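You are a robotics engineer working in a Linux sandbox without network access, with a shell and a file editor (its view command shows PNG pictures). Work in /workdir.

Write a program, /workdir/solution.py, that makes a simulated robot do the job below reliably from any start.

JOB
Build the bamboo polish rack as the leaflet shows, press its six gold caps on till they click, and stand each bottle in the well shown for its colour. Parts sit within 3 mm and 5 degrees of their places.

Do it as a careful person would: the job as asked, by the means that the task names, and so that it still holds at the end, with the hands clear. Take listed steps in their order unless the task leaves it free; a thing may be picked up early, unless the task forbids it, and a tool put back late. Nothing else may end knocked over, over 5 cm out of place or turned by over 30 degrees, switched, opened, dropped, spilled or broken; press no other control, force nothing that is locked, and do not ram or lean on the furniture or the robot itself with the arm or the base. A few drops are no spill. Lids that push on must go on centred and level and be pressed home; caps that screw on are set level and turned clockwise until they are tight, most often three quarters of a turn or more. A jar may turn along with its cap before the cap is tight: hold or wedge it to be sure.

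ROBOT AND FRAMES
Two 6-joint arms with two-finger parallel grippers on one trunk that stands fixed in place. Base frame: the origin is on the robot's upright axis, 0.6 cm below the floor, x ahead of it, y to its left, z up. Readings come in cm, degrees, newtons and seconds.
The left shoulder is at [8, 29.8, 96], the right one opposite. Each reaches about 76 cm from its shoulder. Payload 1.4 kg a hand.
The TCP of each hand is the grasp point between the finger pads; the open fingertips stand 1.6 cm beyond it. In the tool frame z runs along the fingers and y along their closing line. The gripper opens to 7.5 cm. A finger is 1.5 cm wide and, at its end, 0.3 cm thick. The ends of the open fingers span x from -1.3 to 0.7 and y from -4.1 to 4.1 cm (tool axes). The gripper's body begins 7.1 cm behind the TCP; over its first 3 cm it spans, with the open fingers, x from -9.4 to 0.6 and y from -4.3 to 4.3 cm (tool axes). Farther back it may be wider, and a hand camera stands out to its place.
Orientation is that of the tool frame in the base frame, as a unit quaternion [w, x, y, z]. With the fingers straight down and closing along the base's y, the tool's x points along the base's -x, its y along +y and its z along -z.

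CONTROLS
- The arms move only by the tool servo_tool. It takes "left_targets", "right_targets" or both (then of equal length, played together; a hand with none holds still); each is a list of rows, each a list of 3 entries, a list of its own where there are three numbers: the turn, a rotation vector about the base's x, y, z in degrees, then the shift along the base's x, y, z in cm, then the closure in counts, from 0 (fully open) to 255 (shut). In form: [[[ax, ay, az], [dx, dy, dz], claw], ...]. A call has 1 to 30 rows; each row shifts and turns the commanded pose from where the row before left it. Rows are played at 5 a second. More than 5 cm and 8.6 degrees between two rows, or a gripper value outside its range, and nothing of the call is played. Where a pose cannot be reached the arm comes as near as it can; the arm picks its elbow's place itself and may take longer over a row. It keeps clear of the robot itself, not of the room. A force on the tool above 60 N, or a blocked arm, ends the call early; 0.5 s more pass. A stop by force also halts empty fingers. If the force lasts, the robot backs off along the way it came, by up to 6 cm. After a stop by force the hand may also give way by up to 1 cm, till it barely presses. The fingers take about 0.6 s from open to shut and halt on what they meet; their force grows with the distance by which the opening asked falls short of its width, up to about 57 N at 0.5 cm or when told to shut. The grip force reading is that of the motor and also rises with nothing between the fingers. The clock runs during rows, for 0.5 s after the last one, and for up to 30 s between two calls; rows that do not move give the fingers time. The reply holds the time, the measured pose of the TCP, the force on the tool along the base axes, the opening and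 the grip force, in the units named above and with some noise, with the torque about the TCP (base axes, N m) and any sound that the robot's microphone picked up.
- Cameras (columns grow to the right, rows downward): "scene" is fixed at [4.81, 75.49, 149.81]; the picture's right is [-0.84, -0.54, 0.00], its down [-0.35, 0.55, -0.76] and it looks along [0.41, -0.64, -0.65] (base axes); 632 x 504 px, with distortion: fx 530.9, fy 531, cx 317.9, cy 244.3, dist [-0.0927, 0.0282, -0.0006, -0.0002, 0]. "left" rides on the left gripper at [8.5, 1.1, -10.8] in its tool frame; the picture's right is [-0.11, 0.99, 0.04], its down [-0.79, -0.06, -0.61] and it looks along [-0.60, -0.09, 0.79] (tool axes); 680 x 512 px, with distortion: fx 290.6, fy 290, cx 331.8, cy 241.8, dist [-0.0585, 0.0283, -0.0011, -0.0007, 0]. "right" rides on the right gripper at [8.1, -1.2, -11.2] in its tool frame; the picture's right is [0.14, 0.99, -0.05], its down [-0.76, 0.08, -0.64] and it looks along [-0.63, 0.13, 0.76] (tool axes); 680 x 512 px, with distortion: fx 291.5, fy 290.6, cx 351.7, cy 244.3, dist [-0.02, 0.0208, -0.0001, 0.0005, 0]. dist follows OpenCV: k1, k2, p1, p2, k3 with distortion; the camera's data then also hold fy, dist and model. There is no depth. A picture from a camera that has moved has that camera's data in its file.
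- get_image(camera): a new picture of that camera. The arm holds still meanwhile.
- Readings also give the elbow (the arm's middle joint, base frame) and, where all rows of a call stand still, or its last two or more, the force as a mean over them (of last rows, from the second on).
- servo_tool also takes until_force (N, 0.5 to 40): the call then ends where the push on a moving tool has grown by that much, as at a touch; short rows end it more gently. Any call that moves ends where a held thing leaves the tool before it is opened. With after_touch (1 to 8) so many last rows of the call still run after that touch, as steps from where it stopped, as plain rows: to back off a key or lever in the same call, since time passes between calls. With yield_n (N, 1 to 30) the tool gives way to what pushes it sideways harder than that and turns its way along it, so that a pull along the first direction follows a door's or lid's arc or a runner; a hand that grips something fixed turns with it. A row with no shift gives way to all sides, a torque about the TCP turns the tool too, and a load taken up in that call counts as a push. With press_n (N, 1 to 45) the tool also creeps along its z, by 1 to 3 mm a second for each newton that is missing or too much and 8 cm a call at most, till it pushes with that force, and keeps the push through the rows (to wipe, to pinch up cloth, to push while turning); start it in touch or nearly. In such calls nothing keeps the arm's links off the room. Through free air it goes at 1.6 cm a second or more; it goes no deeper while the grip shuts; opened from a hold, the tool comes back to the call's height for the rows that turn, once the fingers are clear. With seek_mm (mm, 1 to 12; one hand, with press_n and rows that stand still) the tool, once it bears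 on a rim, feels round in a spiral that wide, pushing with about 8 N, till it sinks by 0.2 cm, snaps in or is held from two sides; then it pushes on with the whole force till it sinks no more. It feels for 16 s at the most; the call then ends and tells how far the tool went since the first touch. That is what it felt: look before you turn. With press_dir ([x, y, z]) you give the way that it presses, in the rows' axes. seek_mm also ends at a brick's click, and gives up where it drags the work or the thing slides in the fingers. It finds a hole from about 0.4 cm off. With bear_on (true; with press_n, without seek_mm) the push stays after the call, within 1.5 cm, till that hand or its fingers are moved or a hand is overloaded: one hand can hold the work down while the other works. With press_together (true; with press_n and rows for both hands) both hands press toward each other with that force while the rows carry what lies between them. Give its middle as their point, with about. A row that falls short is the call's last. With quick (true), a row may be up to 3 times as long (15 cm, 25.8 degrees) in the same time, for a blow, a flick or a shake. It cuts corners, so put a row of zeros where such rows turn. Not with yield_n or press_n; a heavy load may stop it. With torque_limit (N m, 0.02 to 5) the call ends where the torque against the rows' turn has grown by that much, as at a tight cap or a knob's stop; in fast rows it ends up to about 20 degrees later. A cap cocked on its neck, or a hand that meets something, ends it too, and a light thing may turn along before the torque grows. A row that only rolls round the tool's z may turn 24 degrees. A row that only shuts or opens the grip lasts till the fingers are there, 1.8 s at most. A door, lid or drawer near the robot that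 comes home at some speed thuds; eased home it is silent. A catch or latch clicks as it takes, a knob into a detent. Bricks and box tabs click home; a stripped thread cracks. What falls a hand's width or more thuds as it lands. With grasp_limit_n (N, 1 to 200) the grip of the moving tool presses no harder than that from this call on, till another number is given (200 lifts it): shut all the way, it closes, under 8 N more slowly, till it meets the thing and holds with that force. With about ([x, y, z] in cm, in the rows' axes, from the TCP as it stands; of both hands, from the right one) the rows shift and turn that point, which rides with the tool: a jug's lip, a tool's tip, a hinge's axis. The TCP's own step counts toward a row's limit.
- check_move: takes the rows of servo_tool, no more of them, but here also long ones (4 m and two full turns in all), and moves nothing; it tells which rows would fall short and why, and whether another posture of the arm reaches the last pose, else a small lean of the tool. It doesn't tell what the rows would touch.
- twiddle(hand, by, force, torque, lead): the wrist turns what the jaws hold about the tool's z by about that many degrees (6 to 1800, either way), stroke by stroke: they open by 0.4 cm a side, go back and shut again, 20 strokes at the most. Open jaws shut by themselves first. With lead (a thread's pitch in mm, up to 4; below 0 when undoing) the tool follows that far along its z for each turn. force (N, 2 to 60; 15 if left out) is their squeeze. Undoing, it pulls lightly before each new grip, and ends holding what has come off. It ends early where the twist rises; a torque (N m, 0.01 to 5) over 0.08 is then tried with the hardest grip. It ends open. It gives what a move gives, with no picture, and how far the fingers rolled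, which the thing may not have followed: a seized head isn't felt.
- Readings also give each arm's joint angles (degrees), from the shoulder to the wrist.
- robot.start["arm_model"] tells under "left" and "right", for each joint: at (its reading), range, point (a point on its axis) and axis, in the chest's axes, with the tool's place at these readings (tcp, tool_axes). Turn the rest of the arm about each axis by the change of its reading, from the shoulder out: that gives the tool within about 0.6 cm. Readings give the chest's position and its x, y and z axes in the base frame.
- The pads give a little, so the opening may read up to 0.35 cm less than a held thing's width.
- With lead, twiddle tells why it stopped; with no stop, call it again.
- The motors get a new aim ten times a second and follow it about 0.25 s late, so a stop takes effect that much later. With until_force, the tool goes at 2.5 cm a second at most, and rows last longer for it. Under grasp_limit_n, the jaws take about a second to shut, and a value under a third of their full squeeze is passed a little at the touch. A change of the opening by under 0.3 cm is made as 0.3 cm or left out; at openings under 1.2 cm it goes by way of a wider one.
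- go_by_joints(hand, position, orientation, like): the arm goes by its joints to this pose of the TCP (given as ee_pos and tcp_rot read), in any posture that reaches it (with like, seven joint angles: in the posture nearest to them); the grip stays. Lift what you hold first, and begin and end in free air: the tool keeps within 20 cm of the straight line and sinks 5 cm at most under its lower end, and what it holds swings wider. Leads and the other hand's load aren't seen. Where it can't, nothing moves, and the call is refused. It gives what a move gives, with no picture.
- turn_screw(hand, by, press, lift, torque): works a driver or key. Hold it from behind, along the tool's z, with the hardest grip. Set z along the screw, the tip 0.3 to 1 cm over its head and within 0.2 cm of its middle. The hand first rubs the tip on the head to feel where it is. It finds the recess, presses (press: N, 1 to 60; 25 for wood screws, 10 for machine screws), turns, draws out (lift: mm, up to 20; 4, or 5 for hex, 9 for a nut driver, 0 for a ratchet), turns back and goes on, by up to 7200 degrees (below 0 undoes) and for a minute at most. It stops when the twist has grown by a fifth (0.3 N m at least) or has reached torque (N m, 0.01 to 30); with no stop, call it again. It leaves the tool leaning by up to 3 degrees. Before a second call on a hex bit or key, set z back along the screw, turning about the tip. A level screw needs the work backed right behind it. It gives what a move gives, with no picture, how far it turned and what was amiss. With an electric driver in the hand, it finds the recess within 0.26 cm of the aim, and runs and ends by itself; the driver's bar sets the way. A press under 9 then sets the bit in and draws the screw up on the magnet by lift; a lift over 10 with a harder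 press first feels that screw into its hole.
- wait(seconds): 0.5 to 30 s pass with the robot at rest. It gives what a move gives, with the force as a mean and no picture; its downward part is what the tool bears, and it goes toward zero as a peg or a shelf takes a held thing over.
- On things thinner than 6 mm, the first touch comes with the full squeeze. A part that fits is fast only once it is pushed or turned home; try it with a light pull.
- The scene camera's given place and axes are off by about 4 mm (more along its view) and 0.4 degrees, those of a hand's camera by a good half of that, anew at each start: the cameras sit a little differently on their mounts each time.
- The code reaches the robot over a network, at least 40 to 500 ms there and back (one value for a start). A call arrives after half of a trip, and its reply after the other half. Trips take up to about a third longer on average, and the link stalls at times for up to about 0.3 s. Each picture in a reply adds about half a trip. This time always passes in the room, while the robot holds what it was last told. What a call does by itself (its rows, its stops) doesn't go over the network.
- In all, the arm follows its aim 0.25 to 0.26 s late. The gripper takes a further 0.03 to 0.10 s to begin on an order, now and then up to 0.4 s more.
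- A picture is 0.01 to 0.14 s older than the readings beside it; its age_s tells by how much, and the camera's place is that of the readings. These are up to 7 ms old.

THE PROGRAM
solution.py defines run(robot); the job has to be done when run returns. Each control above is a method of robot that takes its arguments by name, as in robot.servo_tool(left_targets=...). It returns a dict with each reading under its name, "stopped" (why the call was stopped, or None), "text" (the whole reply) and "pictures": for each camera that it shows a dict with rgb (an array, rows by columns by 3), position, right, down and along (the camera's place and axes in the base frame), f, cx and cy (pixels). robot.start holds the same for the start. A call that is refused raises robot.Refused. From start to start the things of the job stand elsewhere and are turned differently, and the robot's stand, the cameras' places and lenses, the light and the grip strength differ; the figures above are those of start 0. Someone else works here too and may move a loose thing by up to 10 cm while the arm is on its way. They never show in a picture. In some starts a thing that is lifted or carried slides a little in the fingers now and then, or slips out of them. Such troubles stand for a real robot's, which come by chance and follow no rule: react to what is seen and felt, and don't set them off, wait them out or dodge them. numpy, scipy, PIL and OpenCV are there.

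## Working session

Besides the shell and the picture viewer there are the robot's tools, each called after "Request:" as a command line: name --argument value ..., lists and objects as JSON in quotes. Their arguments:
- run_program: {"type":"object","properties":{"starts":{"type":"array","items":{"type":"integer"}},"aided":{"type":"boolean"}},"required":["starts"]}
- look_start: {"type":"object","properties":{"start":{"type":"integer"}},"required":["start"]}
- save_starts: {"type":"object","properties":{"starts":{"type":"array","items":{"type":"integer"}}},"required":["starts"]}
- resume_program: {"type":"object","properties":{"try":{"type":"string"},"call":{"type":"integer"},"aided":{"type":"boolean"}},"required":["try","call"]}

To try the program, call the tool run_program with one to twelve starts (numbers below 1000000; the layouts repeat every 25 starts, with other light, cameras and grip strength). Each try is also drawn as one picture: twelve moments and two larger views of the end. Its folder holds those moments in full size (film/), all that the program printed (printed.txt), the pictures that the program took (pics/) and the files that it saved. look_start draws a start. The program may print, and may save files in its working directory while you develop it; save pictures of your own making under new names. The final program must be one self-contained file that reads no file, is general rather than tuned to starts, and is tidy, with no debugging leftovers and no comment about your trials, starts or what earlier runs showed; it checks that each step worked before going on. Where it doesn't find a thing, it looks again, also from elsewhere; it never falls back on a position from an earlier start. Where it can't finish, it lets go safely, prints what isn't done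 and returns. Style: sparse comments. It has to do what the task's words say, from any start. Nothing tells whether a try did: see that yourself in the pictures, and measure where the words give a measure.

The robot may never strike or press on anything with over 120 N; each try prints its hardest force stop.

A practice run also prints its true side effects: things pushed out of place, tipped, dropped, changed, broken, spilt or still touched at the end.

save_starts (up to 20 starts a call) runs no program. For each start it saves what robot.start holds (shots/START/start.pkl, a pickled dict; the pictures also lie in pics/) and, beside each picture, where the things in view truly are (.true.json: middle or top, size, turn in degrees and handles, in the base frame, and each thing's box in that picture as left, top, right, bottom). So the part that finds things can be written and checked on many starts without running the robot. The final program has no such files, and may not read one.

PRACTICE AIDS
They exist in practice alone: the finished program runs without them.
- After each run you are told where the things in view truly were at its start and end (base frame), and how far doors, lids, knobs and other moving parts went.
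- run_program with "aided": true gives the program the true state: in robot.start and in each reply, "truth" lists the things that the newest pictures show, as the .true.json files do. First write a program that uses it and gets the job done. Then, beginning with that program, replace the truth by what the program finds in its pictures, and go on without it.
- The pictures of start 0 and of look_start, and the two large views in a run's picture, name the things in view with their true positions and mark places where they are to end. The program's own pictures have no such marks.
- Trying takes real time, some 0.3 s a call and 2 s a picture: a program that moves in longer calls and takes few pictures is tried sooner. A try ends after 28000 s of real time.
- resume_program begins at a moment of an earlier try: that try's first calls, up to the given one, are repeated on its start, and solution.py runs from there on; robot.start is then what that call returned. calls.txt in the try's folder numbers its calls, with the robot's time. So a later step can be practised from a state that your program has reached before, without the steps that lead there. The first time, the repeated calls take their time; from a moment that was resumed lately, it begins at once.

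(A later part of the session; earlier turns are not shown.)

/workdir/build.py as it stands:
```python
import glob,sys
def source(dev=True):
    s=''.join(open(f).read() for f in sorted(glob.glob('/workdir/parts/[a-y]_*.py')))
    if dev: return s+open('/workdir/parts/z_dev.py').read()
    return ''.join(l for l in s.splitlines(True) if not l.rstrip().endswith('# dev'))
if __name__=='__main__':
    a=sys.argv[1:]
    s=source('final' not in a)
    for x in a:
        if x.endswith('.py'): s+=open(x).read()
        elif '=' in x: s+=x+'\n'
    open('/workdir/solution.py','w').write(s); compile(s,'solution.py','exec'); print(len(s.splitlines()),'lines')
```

Request:
run_program --starts '[189,190,191,192,193,194,195,196,197,199]'

```text
start 189: the program ran to its end; ended at 1078 s after 545 calls; force stops 0; side effects: none; picture: runs/069_start189/film.png
truly, at the start (base frame, cm): rack base middle [45.7, 1.4, 74.6], turned -75.0 degrees; stepped side middle [52.0, 30.0, 78.8], turned 167.0 degrees; stepped side middle [56.7, 28.9, 78.8], turned 167.0 degrees; bamboo shelf middle [30.4, -23.0, 74.3], turned -93.0 degrees; gel polish bottle middle [43.6, 19.9, 77.0], turned 155.0 degrees; gel polish bottle middle [30.4, 29.5, 77.0], turned -116.0 degrees; gel polish bottle middle [32.6, 23.8, 77.0], turned 64.0 degrees; bamboo shelf middle [39.5, -26.3, 74.3], turned -94.0 degrees; gel polish bottle middle [34.0, 17.3, 77.0], turned 1.0 degrees; gel polish bottle middle [39.2, 27.8, 77.0], turned 16.0 degrees; gel polish bottle middle [28.1, -5.0, 77.0], turned -64.0 degrees; bamboo shelf middle [46.6, -28.0, 74.3], turned -96.0 degrees; gel polish bottle middle [39.7, 41.2, 77.0], turned 65.0 degrees; gel polish bottle middle [29.7, 14.0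, 77.0], turned -165.0 degrees; gel polish bottle middle [47.1, 39.2, 77.0], turned -48.0 degrees; locking cap middle [56.6, -34.1, 74.5], turned -6.0 degrees
truly, at the end (base frame, cm): rack base middle [41.7, 1.0, 74.6], turned -90.0 degrees; stepped side middle [41.6, -7.7, 79.0], turned -90.0 degrees; stepped side middle [41.7, 9.7, 79.0], turned -90.0 degrees; bamboo shelf middle [37.0, 1.1, 77.6], turned -90.0 degrees; gel polish bottle middle [37.0, 5.6, 80.6], turned 90.0 degrees; gel polish bottle middle [37.0, 1.1, 80.6], turned 166.0 degrees; gel polish bottle middle [37.0, -3.6, 80.6], turned 3.0 degrees; bamboo shelf middle [41.6, 1.0, 80.0], turned -90.0 degrees; gel polish bottle middle [41.6, 5.7, 83.0], turned -57.0 degrees; gel polish bottle middle [41.6, 1.0, 83.0], turned -59.0 degrees; gel polish bottle middle [41.6, -3.5, 83.0], turned -49.0 degrees; bamboo shelf middle [46.2, 1.0, 82.4], turned -90.0 degrees; gel polish bottle middle [46.3, 5.6, 85.4], turned 19.0 degrees; gel polish bottle middle [46.2, 0.9, 85.4], turned -154.0 degrees; gel polish bottle middle [46.2, -3.7, 85.4], turned -109.0 degrees; locking cap middle [41.7, 9.7, 81.3], turned 9.0 degrees
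pending 0 silent 0

start 190: the program ran to its end; ended at 887 s after 523 calls; force stops 0; side effects: none; picture: runs/069_start190/film.png
truly, at the start (base frame, cm): rack base middle [47.5, -3.5, 76.2], turned -81.0 degrees; stepped side middle [50.7, 27.8, 80.4], turned 155.0 degrees; stepped side middle [55.1, 25.7, 80.4], turned 153.0 degrees; bamboo shelf middle [31.3, -32.5, 75.9], turned -95.0 degrees; gel polish bottle middle [44.0, 18.7, 78.6], turned -64.0 degrees; gel polish bottle middle [30.2, 0.1, 78.6], turned -104.0 degrees; gel polish bottle middle [29.1, 35.8, 78.6], turned -49.0 degrees; bamboo shelf middle [41.4, -32.0, 75.9], turned -94.0 degrees; gel polish bottle middle [27.5, 22.2, 78.6], turned -134.0 degrees; gel polish bottle middle [35.4, 12.9, 78.6], turned 42.0 degrees; gel polish bottle middle [32.3, 18.4, 78.6], turned -79.0 degrees; bamboo shelf middle [47.5, -32.1, 75.9], turned -95.0 degrees; gel polish bottle middle [36.1, 28.6, 78.6], turned -101.0 degrees; gel polish bottle middle [48.0, 13.8, 78.6], turned -91.0 degrees; gel polish bottle middle [30.7, 28.0, 78.6], turned 33.0 degrees; locking cap middle [57.7, -46.6, 76.1], turned -163.0 degrees
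truly, at the end (base frame, cm): rack base middle [41.5, -2.0, 76.2], turned -88.0 degrees; stepped side middle [41.7, -10.7, 80.6], turned -88.0 degrees; stepped side middle [41.1, 6.6, 80.6], turned -88.0 degrees; bamboo shelf middle [36.7, -2.2, 79.2], turned 92.0 degrees; gel polish bottle middle [36.6, 2.3, 82.2], turned -120.0 degrees; gel polish bottle middle [36.8, -2.2, 82.2], turned -69.0 degrees; gel polish bottle middle [37.0, -6.9, 82.2], turned -143.0 degrees; bamboo shelf middle [41.4, -2.0, 81.6], turned 92.0 degrees; gel polish bottle middle [41.2, 2.5, 84.6], turned 179.0 degrees; gel polish bottle middle [41.4, -2.1, 84.6], turned -1.0 degrees; gel polish bottle middle [41.5, -6.7, 84.6], turned -92.0 degrees; bamboo shelf middle [46.0, -1.9, 84.0], turned -88.0 degrees; gel polish bottle middle [45.8, 2.7, 87.0], turned -142.0 degrees; gel polish bottle middle [46.0, -1.9, 87.0], turned -133.0 degrees; gel polish bottle middle [46.2, -6.5, 87.0], turned -101.0 degrees; locking cap middle [41.1, 6.6, 82.9], turned -126.0 degrees
pending 0 silent 0

start 191: the program ran to its end; ended at 881 s after 537 calls; force stops 0; side effects: none; picture: runs/069_start191/film.png
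truly, at the start (base frame, cm): rack base middle [44.4, -6.5, 75.6], turned -107.0 degrees; stepped side middle [53.1, 22.9, 80.0], turned -176.0 degrees; stepped side middle [58.0, 23.3, 80.0], turned -176.0 degrees; bamboo shelf middle [28.5, -33.8, 75.4], turned -86.0 degrees; gel polish bottle middle [32.9, 10.8, 78.1], turned 86.0 degrees; gel polish bottle middle [32.3, 30.8, 78.1], turned -151.0 degrees; gel polish bottle middle [48.1, 38.0, 78.1], turned -135.0 degrees; bamboo shelf middle [35.8, -31.1, 75.4], turned -94.0 degrees; gel polish bottle middle [28.0, 24.6, 78.1], turned -20.0 degrees; gel polish bottle middle [29.6, 18.2, 78.1], turned -55.0 degrees; gel polish bottle middle [33.5, 21.9, 78.1], turned 172.0 degrees; bamboo shelf middle [42.9, -34.2, 75.4], turned -102.0 degrees; gel polish bottle middle [41.6, 26.8, 78.1], turned -162.0 degrees; gel polish bottle middle [39.8, 14.9, 78.1], turned -108.0 degrees; gel polish bottle middle [41.2, 34.1, 78.1], turned -1.0 degrees; locking cap middle [56.5, -33.6, 75.6], turned 54.0 degrees
truly, at the end (base frame, cm): rack base middle [38.3, -4.8, 75.6], turned -92.0 degrees; stepped side middle [38.0, -13.7, 80.2], turned -92.0 degrees; stepped side middle [38.5, 4.1, 80.2], turned -92.0 degrees; bamboo shelf middle [33.5, -4.7, 78.7], turned 88.0 degrees; gel polish bottle middle [33.6, 0.0, 81.8], turned 36.0 degrees; gel polish bottle middle [33.5, -4.7, 81.8], turned 126.0 degrees; gel polish bottle middle [33.4, -9.5, 81.8], turned 134.0 degrees; bamboo shelf middle [38.2, -4.8, 81.2], turned -92.0 degrees; gel polish bottle middle [38.4, -0.1, 84.3], turned -63.0 degrees; gel polish bottle middle [38.2, -4.8, 84.3], turned -104.0 degrees; gel polish bottle middle [38.1, -9.6, 84.3], turned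 123.0 degrees; bamboo shelf middle [43.0, -5.0, 83.6], turned -92.0 degrees; gel polish bottle middle [43.1, -0.2, 86.8], turned 171.0 degrees; gel polish bottle middle [42.9, -5.0, 86.8], turned -141.0 degrees; gel polish bottle middle [42.8, -9.7, 86.8], turned -48.0 degrees; locking cap middle [38.5, 4.1, 82.5], turned 50.0 degrees
pending 0 silent 0

start 192: the program ran to its end; ended at 826 s after 561 calls; force stops 0; side effects: none; picture: runs/069_start192/film.png
truly, at the start (base frame, cm): rack base middle [48.8, 8.8, 75.8], turned -95.0 degrees; stepped side middle [54.6, 33.0, 80.3], turned -163.0 degrees; stepped side middle [59.4, 34.5, 80.3], turned -163.0 degrees; bamboo shelf middle [32.9, -18.8, 75.6], turned -98.0 degrees; gel polish bottle middle [28.6, 46.2, 78.4], turned -160.0 degrees; gel polish bottle middle [35.8, 37.5, 78.4], turned -157.0 degrees; gel polish bottle middle [31.8, 25.9, 78.4], turned -124.0 degrees; bamboo shelf middle [40.9, -17.7, 75.6], turned -87.0 degrees; gel polish bottle middle [40.2, 43.0, 78.4], turned -176.0 degrees; gel polish bottle middle [40.1, 37.4, 78.4], turned 163.0 degrees; gel polish bottle middle [30.9, 19.1, 78.4], turned 26.0 degrees; bamboo shelf middle [50.4, -19.3, 75.6], turned -82.0 degrees; gel polish bottle middle [36.5, 47.6, 78.4], turned -74.0 degrees; gel polish bottle middle [35.9, 30.9, 78.4], turned 100.0 degrees; gel polish bottle middle [46.7, 24.4, 78.4], turned 145.0 degrees; locking cap middle [73.5, -21.2, 75.8], turned -127.0 degrees
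truly, at the end (base frame, cm): rack base middle [40.7, 6.9, 75.8], turned -103.0 degrees; stepped side middle [38.6, -1.9, 80.5], turned -103.0 degrees; stepped side middle [42.8, 15.7, 80.5], turned -103.0 degrees; bamboo shelf middle [35.9, 8.0, 79.0], turned -103.0 degrees; gel polish bottle middle [37.1, 12.7, 82.2], turned 136.0 degrees; gel polish bottle middle [36.0, 8.0, 82.2], turned -177.0 degrees; gel polish bottle middle [34.8, 3.3, 82.2], turned 160.0 degrees; bamboo shelf middle [40.6, 6.9, 81.5], turned -103.0 degrees; gel polish bottle middle [41.8, 11.6, 84.7], turned 154.0 degrees; gel polish bottle middle [40.7, 6.9, 84.7], turned 147.0 degrees; gel polish bottle middle [39.6, 2.2, 84.7], turned -30.0 degrees; bamboo shelf middle [45.3, 5.8, 84.0], turned -103.0 degrees; gel polish bottle middle [46.5, 10.6, 87.2], turned -130.0 degrees; gel polish bottle middle [45.4, 5.8, 87.2], turned 54.0 degrees; gel polish bottle middle [44.3, 1.1, 87.2], turned 113.0 degrees; locking cap middle [33.9, -0.8, 80.3], turned 3.0 degrees
Trying again: a part isn't where it was.
pending 0 silent 0

start 193: the program ran to its end; ended at 813 s after 535 calls; force stops 0; side effects: none; picture: runs/069_start193/film.png
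truly, at the start (base frame, cm): rack base middle [50.9, 7.4, 75.5], turned -73.0 degrees; stepped side middle [59.1, 34.9, 80.0], turned -154.0 degrees; stepped side middle [63.5, 37.0, 80.0], turned -154.0 degrees; bamboo shelf middle [35.2, -21.5, 75.3], turned -84.0 degrees; gel polish bottle middle [45.5, 23.5, 78.1], turned -50.0 degrees; gel polish bottle middle [46.0, 30.2, 78.1], turned -112.0 degrees; gel polish bottle middle [44.7, 46.0, 78.1], turned 114.0 degrees; bamboo shelf middle [46.1, -20.5, 75.3], turned -92.0 degrees; gel polish bottle middle [33.6, 27.4, 78.1], turned 17.0 degrees; gel polish bottle middle [41.4, 51.9, 78.1], turned -61.0 degrees; gel polish bottle middle [45.7, 36.8, 78.1], turned 59.0 degrees; bamboo shelf middle [54.8, -19.7, 75.3], turned -104.0 degrees; gel polish bottle middle [31.3, 46.0, 78.1], turned 30.0 degrees; gel polish bottle middle [52.5, 47.2, 78.1], turned 9.0 degrees; gel polish bottle middle [51.3, 38.9, 78.1], turned -34.0 degrees; locking cap middle [68.2, -34.1, 75.5], turned -56.0 degrees
truly, at the end (base frame, cm): rack base middle [39.7, 3.2, 75.5], turned -85.0 degrees; stepped side middle [40.4, -5.8, 80.2], turned -86.0 degrees; stepped side middle [38.9, 12.1, 80.2], turned -85.0 degrees; bamboo shelf middle [34.8, 2.8, 78.7], turned -85.0 degrees; gel polish bottle middle [34.4, 7.5, 81.8], turned -106.0 degrees; gel polish bottle middle [34.9, 2.7, 81.8], turned 178.0 degrees; gel polish bottle middle [35.2, -2.1, 81.8], turned 28.0 degrees; bamboo shelf middle [39.6, 3.2, 81.1], turned -86.0 degrees; gel polish bottle middle [39.2, 7.9, 84.3], turned -39.0 degrees; gel polish bottle middle [39.6, 3.2, 84.3], turned -159.0 degrees; gel polish bottle middle [39.9, -1.6, 84.3], turned -12.0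 degrees; bamboo shelf middle [44.4, 3.6, 83.6], turned -85.0 degrees; gel polish bottle middle [44.0, 8.3, 86.8], turned -36.0 degrees; gel polish bottle middle [44.3, 3.6, 86.8], turned -66.0 degrees; gel polish bottle middle [44.8, -1.3, 86.8], turned -96.0 degrees; locking cap middle [38.9, 12.1, 82.5], turned 6.0 degrees
pending 0 silent 0

start 194: the program ran to its end; ended at 867 s after 570 calls; force stops 0; side effects: none; picture: runs/069_start194/film.png
truly, at the start (base frame, cm): rack base middle [49.2, -14.0, 74.3], turned -87.0 degrees; stepped side middle [57.8, 11.9, 78.6], turned 163.0 degrees; stepped side middle [62.4, 10.5, 78.6], turned 163.0 degrees; bamboo shelf middle [30.3, -38.4, 74.1], turned -92.0 degrees; gel polish bottle middle [46.2, 16.3, 76.8], turned -138.0 degrees; gel polish bottle middle [53.3, 29.0, 76.8], turned -56.0 degrees; gel polish bottle middle [34.6, 7.1, 76.8], turned -175.0 degrees; bamboo shelf middle [38.5, -36.9, 74.1], turned -100.0 degrees; gel polish bottle middle [37.8, 30.8, 76.8], turned 11.0 degrees; gel polish bottle middle [41.9, 26.8, 76.8], turned 1.0 degrees; gel polish bottle middle [38.2, 1.4, 76.8], turned 8.0 degrees; bamboo shelf middle [48.2, -40.0, 74.1], turned -105.0 degrees; gel polish bottle middle [37.6, 19.6, 76.8], turned 175.0 degrees; gel polish bottle middle [37.9, 13.6, 76.8], turned 78.0 degrees; gel polish bottle middle [31.7, 11.5, 76.8], turned 69.0 degrees; locking cap middle [52.8, -55.8, 74.2], turned -63.0 degrees
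truly, at the end (base frame, cm): rack base middle [39.7, -13.2, 74.3], turned -87.0 degrees; stepped side middle [40.1, -22.0, 78.8], turned -87.0 degrees; stepped side middle [39.2, -4.6, 78.8], turned -87.0 degrees; bamboo shelf middle [34.9, -13.5, 77.3], turned 93.0 degrees; gel polish bottle middle [34.7, -8.8, 80.4], turned 159.0 degrees; gel polish bottle middle [35.0, -13.6, 80.4], turned -120.0 degrees; gel polish bottle middle [35.3, -18.1, 80.4], turned 145.0 degrees; bamboo shelf middle [39.6, -13.3, 79.7], turned 93.0 degrees; gel polish bottle middle [39.3, -8.7, 82.8], turned -71.0 degrees; gel polish bottle middle [39.6, -13.3, 82.8], turned -44.0 degrees; gel polish bottle middle [39.9, -17.9, 82.8], turned -21.0 degrees; bamboo shelf middle [44.2, -13.1, 82.1], turned -87.0 degrees; gel polish bottle middle [43.9, -8.5, 85.2], turned 147.0 degrees; gel polish bottle middle [44.3, -13.1, 85.2], turned 52.0 degrees; gel polish bottle middle [44.5, -17.7, 85.2], turned 26.0 degrees; locking cap middle [39.2, -4.6, 81.0], turned -12.0 degrees
pending 0 silent 0

start 195: the program ran to its end; ended at 1000 s after 641 calls; force stops 0; side effects: none; picture: runs/069_start195/film.png
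truly, at the start (base frame, cm): rack base middle [47.1, 4.4, 76.1], turned -93.0 degrees; stepped side middle [55.5, 29.7, 80.5], turned 180.0 degrees; stepped side middle [60.4, 29.7, 80.5], turned 180.0 degrees; bamboo shelf middle [31.0, -23.8, 75.9], turned -93.0 degrees; gel polish bottle middle [43.4, 33.7, 78.7], turned -78.0 degrees; gel polish bottle middle [29.3, 34.8, 78.7], turned -57.0 degrees; gel polish bottle middle [29.0, 29.3, 78.7], turned -88.0 degrees; bamboo shelf middle [38.2, -21.9, 75.9], turned -97.0 degrees; gel polish bottle middle [29.0, -3.0, 78.7], turned -122.0 degrees; gel polish bottle middle [29.8, 23.7, 78.7], turned -180.0 degrees; gel polish bottle middle [37.2, 31.4, 78.7], turned -140.0 degrees; bamboo shelf middle [48.1, -24.1, 75.9], turned -79.0 degrees; gel polish bottle middle [34.4, 16.0, 78.7], turned -61.0 degrees; gel polish bottle middle [38.4, 26.1, 78.7], turned 175.0 degrees; gel polish bottle middle [37.5, 42.8, 78.7], turned 18.0 degrees; locking cap middle [52.5, -36.6, 76.1], turned 136.0 degrees
truly, at the end (base frame, cm): rack base middle [42.0, 2.0, 76.1], turned -90.0 degrees; stepped side middle [42.0, -7.0, 80.7], turned -90.0 degrees; stepped side middle [42.0, 10.9, 80.7], turned -90.0 degrees; bamboo shelf middle [37.1, 2.0, 79.2], turned -90.0 degrees; gel polish bottle middle [37.2, 6.8, 82.4], turned -165.0 degrees; gel polish bottle middle [37.1, 2.1, 82.4], turned -151.0 degrees; gel polish bottle middle [37.1, -2.8, 82.4], turned -164.0 degrees; bamboo shelf middle [41.9, 2.0, 81.7], turned -90.0 degrees; gel polish bottle middle [41.9, 6.7, 84.9], turned -142.0 degrees; gel polish bottle middle [41.9, 1.9, 84.9], turned 119.0 degrees; gel polish bottle middle [42.0, -2.8, 84.9], turned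 149.0 degrees; bamboo shelf middle [46.7, 2.0, 84.2], turned 90.0 degrees; gel polish bottle middle [46.7, 6.8, 87.3], turned -73.0 degrees; gel polish bottle middle [46.8, 2.0, 87.3], turned 142.0 degrees; gel polish bottle middle [46.7, -2.8, 87.3], turned -59.0 degrees; locking cap middle [46.7, 11.0, 85.5], turned -160.0 degrees
Trying again: the left arm was stopped: stopped in row 5 (left hand): the held thing left the tool; the commanded pose is now the measured one.
Trying again: a part isn't where it was.
Trying again: the left arm was stopped: stopped in row 5 (left hand): the held thing left the tool; the commanded pose is now the measured one.
pending 0 silent 0

start 196: the program ran to its end; ended at 842 s after 562 calls; force stops 0; side effects: none; picture: runs/069_start196/film.png
truly, at the start (base frame, cm): rack base middle [46.4, -0.6, 75.7], turned -108.0 degrees; stepped side middle [54.4, 21.7, 80.2], turned -167.0 degrees; stepped side middle [59.4, 22.8, 80.2], turned -167.0 degrees; bamboo shelf middle [28.6, -29.1, 75.5], turned -83.0 degrees; gel polish bottle middle [49.3, 32.5, 78.3], turned -75.0 degrees; gel polish bottle middle [33.0, 34.4, 78.3], turned -95.0 degrees; gel polish bottle middle [54.5, 34.4, 78.3], turned -59.0 degrees; bamboo shelf middle [36.8, -26.4, 75.5], turned -91.0 degrees; gel polish bottle middle [29.2, 17.4, 78.3], turned -66.0 degrees; gel polish bottle middle [32.8, 22.8, 78.3], turned -3.0 degrees; gel polish bottle middle [37.4, 32.6, 78.3], turned -37.0 degrees; bamboo shelf middle [46.2, -26.2, 75.5], turned -103.0 degrees; gel polish bottle middle [38.2, 16.9, 78.3], turned 29.0 degrees; gel polish bottle middle [33.3, 46.0, 78.3], turned -101.0 degrees; gel polish bottle middle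 [33.2, 8.6, 78.3], turned 154.0 degrees; locking cap middle [48.2, -44.3, 75.6], turned -75.0 degrees
truly, at the end (base frame, cm): rack base middle [42.0, 1.4, 75.7], turned -94.0 degrees; stepped side middle [41.4, -7.8, 80.4], turned -94.0 degrees; stepped side middle [42.6, 10.5, 80.4], turned -94.0 degrees; bamboo shelf middle [37.0, 1.7, 78.9], turned 86.0 degrees; gel polish bottle middle [37.3, 6.5, 82.1], turned -157.0 degrees; gel polish bottle middle [37.1, 1.6, 82.1], turned 171.0 degrees; gel polish bottle middle [36.7, -3.2, 82.1], turned -143.0 degrees; bamboo shelf middle [41.9, 1.4, 81.4], turned -94.0 degrees; gel polish bottle middle [42.3, 6.3, 84.7], turned -67.0 degrees; gel polish bottle middle [42.0, 1.4, 84.7], turned -64.0 degrees; gel polish bottle middle [41.6, -3.6, 84.7], turned -102.0 degrees; bamboo shelf middle [46.8, 1.0, 84.0], turned -94.0 degrees; gel polish bottle middle [47.2, 5.9, 87.2], turned 7.0 degrees; gel polish bottle middle [46.9, 1.0, 87.2], turned 180.0 degrees; gel polish bottle middle [46.5, -3.9, 87.2], turned 148.0 degrees; locking cap middle [47.5, 10.2, 85.4], turned -2.0 degrees
pending 0 silent 0

start 197: the program ran to its end; ended at 812 s after 531 calls; force stops 0; side effects: none; picture: runs/069_start197/film.png
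truly, at the start (base frame, cm): rack base middle [47.4, 8.0, 75.6], turned -72.0 degrees; stepped side middle [49.2, 38.4, 79.9], turned -169.0 degrees; stepped side middle [53.9, 39.3, 79.9], turned -169.0 degrees; bamboo shelf middle [32.9, -22.0, 75.3], turned -79.0 degrees; gel polish bottle middle [29.3, 30.2, 78.0], turned -14.0 degrees; gel polish bottle middle [31.7, 19.8, 78.0], turned 95.0 degrees; gel polish bottle middle [46.2, 50.2, 78.0], turned -137.0 degrees; bamboo shelf middle [42.0, -26.6, 75.3], turned -78.0 degrees; gel polish bottle middle [26.3, 21.3, 78.0], turned -6.0 degrees; gel polish bottle middle [39.6, 24.3, 78.0], turned -113.0 degrees; gel polish bottle middle [37.3, 49.7, 78.0], turned -57.0 degrees; bamboo shelf middle [50.8, -20.8, 75.3], turned -70.0 degrees; gel polish bottle middle [37.3, 33.2, 78.0], turned 22.0 degrees; gel polish bottle middle [28.6, 35.4, 78.0], turned 66.0 degrees; gel polish bottle middle [33.4, 39.8, 78.0], turned 22.0 degrees; locking cap middle [54.9, -37.6, 75.5], turned -23.0 degrees
truly, at the end (base frame, cm): rack base middle [37.6, 6.3, 75.6], turned -89.0 degrees; stepped side middle [37.7, -2.5, 80.1], turned -88.0 degrees; stepped side middle [37.3, 15.0, 80.1], turned -88.0 degrees; bamboo shelf middle [32.8, 6.1, 78.6], turned 91.0 degrees; gel polish bottle middle [32.7, 10.8, 81.7], turned -12.0 degrees; gel polish bottle middle [32.8, 6.1, 81.7], turned 34.0 degrees; gel polish bottle middle [32.9, 1.5, 81.7], turned 121.0 degrees; bamboo shelf middle [37.5, 6.3, 81.0], turned 91.0 degrees; gel polish bottle middle [37.5, 10.9, 84.1], turned 7.0 degrees; gel polish bottle middle [37.5, 6.2, 84.1], turned -175.0 degrees; gel polish bottle middle [37.6, 1.7, 84.1], turned -162.0 degrees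; bamboo shelf middle [42.1, 6.4, 83.4], turned 91.0 degrees; gel polish bottle middle [42.0, 11.0, 86.5], turned -23.0 degrees; gel polish bottle middle [42.1, 6.3, 86.5], turned -12.0 degrees; gel polish bottle middle [42.2, 1.7, 86.5], turned -59.0 degrees; locking cap middle [42.4, -2.4, 84.7], turned 52.0 degrees
pending 0 silent 0

start 199: the program ran to its end; ended at 1118 s after 593 calls; force stops 0; side effects: none; picture: runs/069_start199/film.png
truly, at the start (base frame, cm): rack base middle [49.2, -7.6, 75.9], turned -89.0 degrees; stepped side middle [53.8, 16.8, 80.4], turned -179.0 degrees; stepped side middle [58.9, 16.9, 80.4], turned -179.0 degrees; bamboo shelf middle [30.9, -33.5, 75.6], turned -84.0 degrees; gel polish bottle middle [41.0, 14.3, 78.5], turned -83.0 degrees; gel polish bottle middle [38.1, 38.3, 78.5], turned -63.0 degrees; gel polish bottle middle [31.6, 14.9, 78.5], turned -142.0 degrees; bamboo shelf middle [37.8, -32.6, 75.6], turned -84.0 degrees; gel polish bottle middle [50.6, 32.5, 78.5], turned -106.0 degrees; gel polish bottle middle [38.2, 22.7, 78.5], turned 152.0 degrees; gel polish bottle middle [32.8, 4.9, 78.5], turned 132.0 degrees; bamboo shelf middle [48.4, -32.3, 75.6], turned -88.0 degrees; gel polish bottle middle [37.0, 9.7, 78.5], turned -10.0 degrees; gel polish bottle middle [32.4, 31.3, 78.5], turned -34.0 degrees; gel polish bottle middle [31.3, 19.3, 78.5], turned -125.0 degrees; locking cap middle [68.3, -42.2, 75.8], turned -106.0 degrees
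truly, at the end (base frame, cm): rack base middle [41.0, -4.7, 75.9], turned -82.0 degrees; stepped side middle [42.1, -13.8, 80.6], turned -82.0 degrees; stepped side middle [39.7, 4.3, 80.6], turned -82.0 degrees; bamboo shelf middle [36.0, -5.4, 79.0], turned 98.0 degrees; gel polish bottle middle [35.4, -0.6, 82.3], turned -138.0 degrees; gel polish bottle middle [36.0, -5.4, 82.3], turned -144.0 degrees; gel polish bottle middle [36.7, -10.3, 82.3], turned -172.0 degrees; bamboo shelf middle [40.9, -4.7, 81.6], turned 97.0 degrees; gel polish bottle middle [40.2, 0.1, 84.8], turned 173.0 degrees; gel polish bottle middle [40.9, -4.7, 84.8], turned 112.0 degrees; gel polish bottle middle [41.6, -9.5, 84.8], turned 113.0 degrees; bamboo shelf middle [45.7, -4.1, 84.1], turned 98.0 degrees; gel polish bottle middle [45.1, 0.7, 87.3], turned -34.0 degrees; gel polish bottle middle [45.7, -4.1, 87.3], turned -104.0 degrees; gel polish bottle middle [46.3, -9.0, 87.3], turned -99.0 degrees; locking cap middle [37.3, -14.4, 80.4], turned -130.0 degrees
pending 0 silent 0
```

```bash
cd /workdir; python3 cc.py $(ls runs | grep ^069); python3 build.py final && python3 lint.py; grep -nE "note\(|keep\(|DEV|saw\(|# dev|open\(|pickle|truth" solution.py; grep -nE "^\s*#|  # " solution.py; sed -n 1,22p solution.py
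```

```text
2511 lines
attrs never read []
2511
18:# ---------------------------------------------------------------- geometry
134:# ---------------------------------------------------------------- arm kinematics
225:# ---------------------------------------------------------------- the parts, at their nominal size
346:# The beam that carries the arms, in the robot's base frame.
362:# ---------------------------------------------------------------- pictures
443:                # A bottle's black cap glints, and from overhead its coloured top hides it.
490:# ---------------------------------------------------------------- what is where
539:            # However the joints err, the fingertips are read to within about a centimetre.
913:                # A wall may have the wood's colour, but then it goes on upward.
1036:# ---------------------------------------------------------------- the leaflet
1139:# ---------------------------------------------------------------- moving the arms
1380:# ---------------------------------------------------------------- looking over the table
1384:# Azimuth and heading (both toward the middle), radius and tilt of the hand.
1389:# Distance, tilt, swing and roll of closer looks.
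1688:# ---------------------------------------------------------------- choosing how to carry a part
1985:# ---------------------------------------------------------------- fitting parts by feel
2088:# ---------------------------------------------------------------- the job
2374:            # The jolt of a stiff cap going home may stop the arm.
"""Builds the bamboo polish rack, clicks its caps on and fills its wells as the leaflet shows.

Units are cm, degrees and newtons. The world frame is the base frame lowered to the table top.
"""
import collections
import contextlib
import functools
import itertools

import cv2
import numpy as np
from scipy import ndimage
from scipy.optimize import linear_sum_assignment
from scipy.spatial import cKDTree
from scipy.spatial.transform import Rotation


# ---------------------------------------------------------------- geometry

UP = np.array([0.0, 0.0, 1.0])
RAD = np.pi / 180
```

View /workdir/v/m.png

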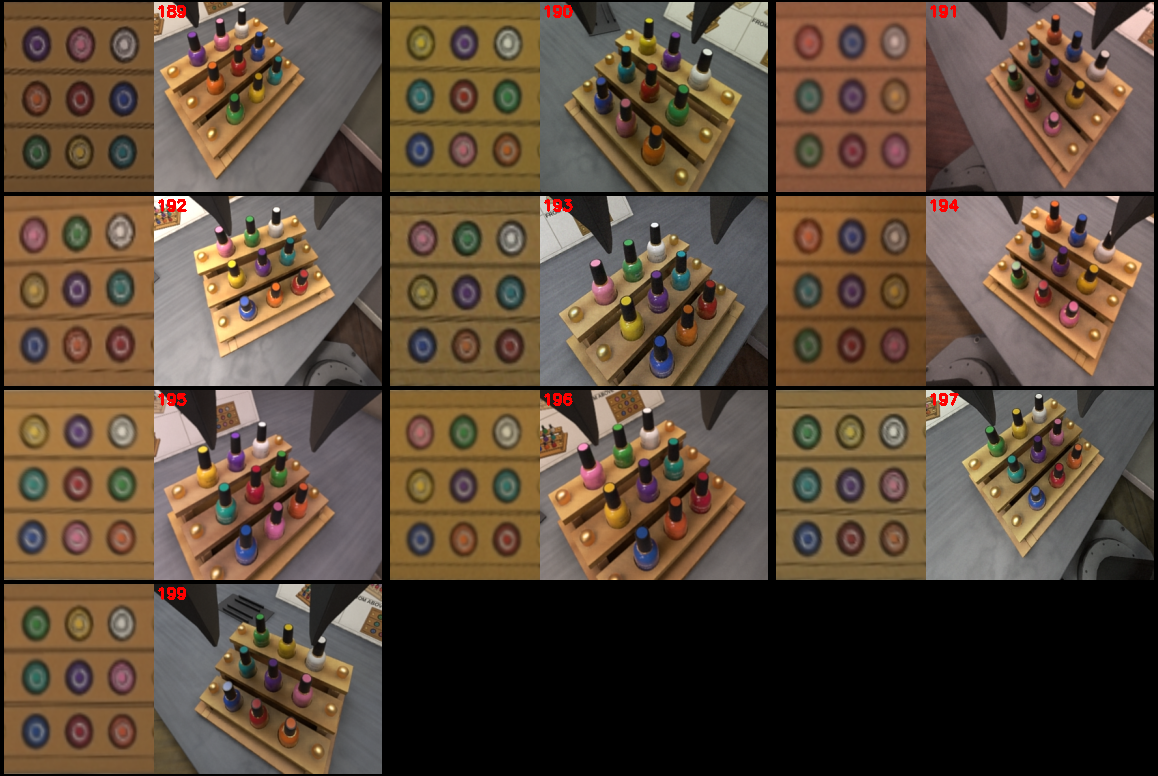

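```bash
cd /workdir && python3 build.py final && python3 lint.py; wc -l solution.py; cp solution.py v/final_070.py; ls runs | tail -5; grep -n "open(\|pickle\|# dev" solution.py | head
```

```text
2511 lines
attrs never read []
2511
2511 solution.py
069_start194
069_start195
069_start196
069_start197
069_start199
```

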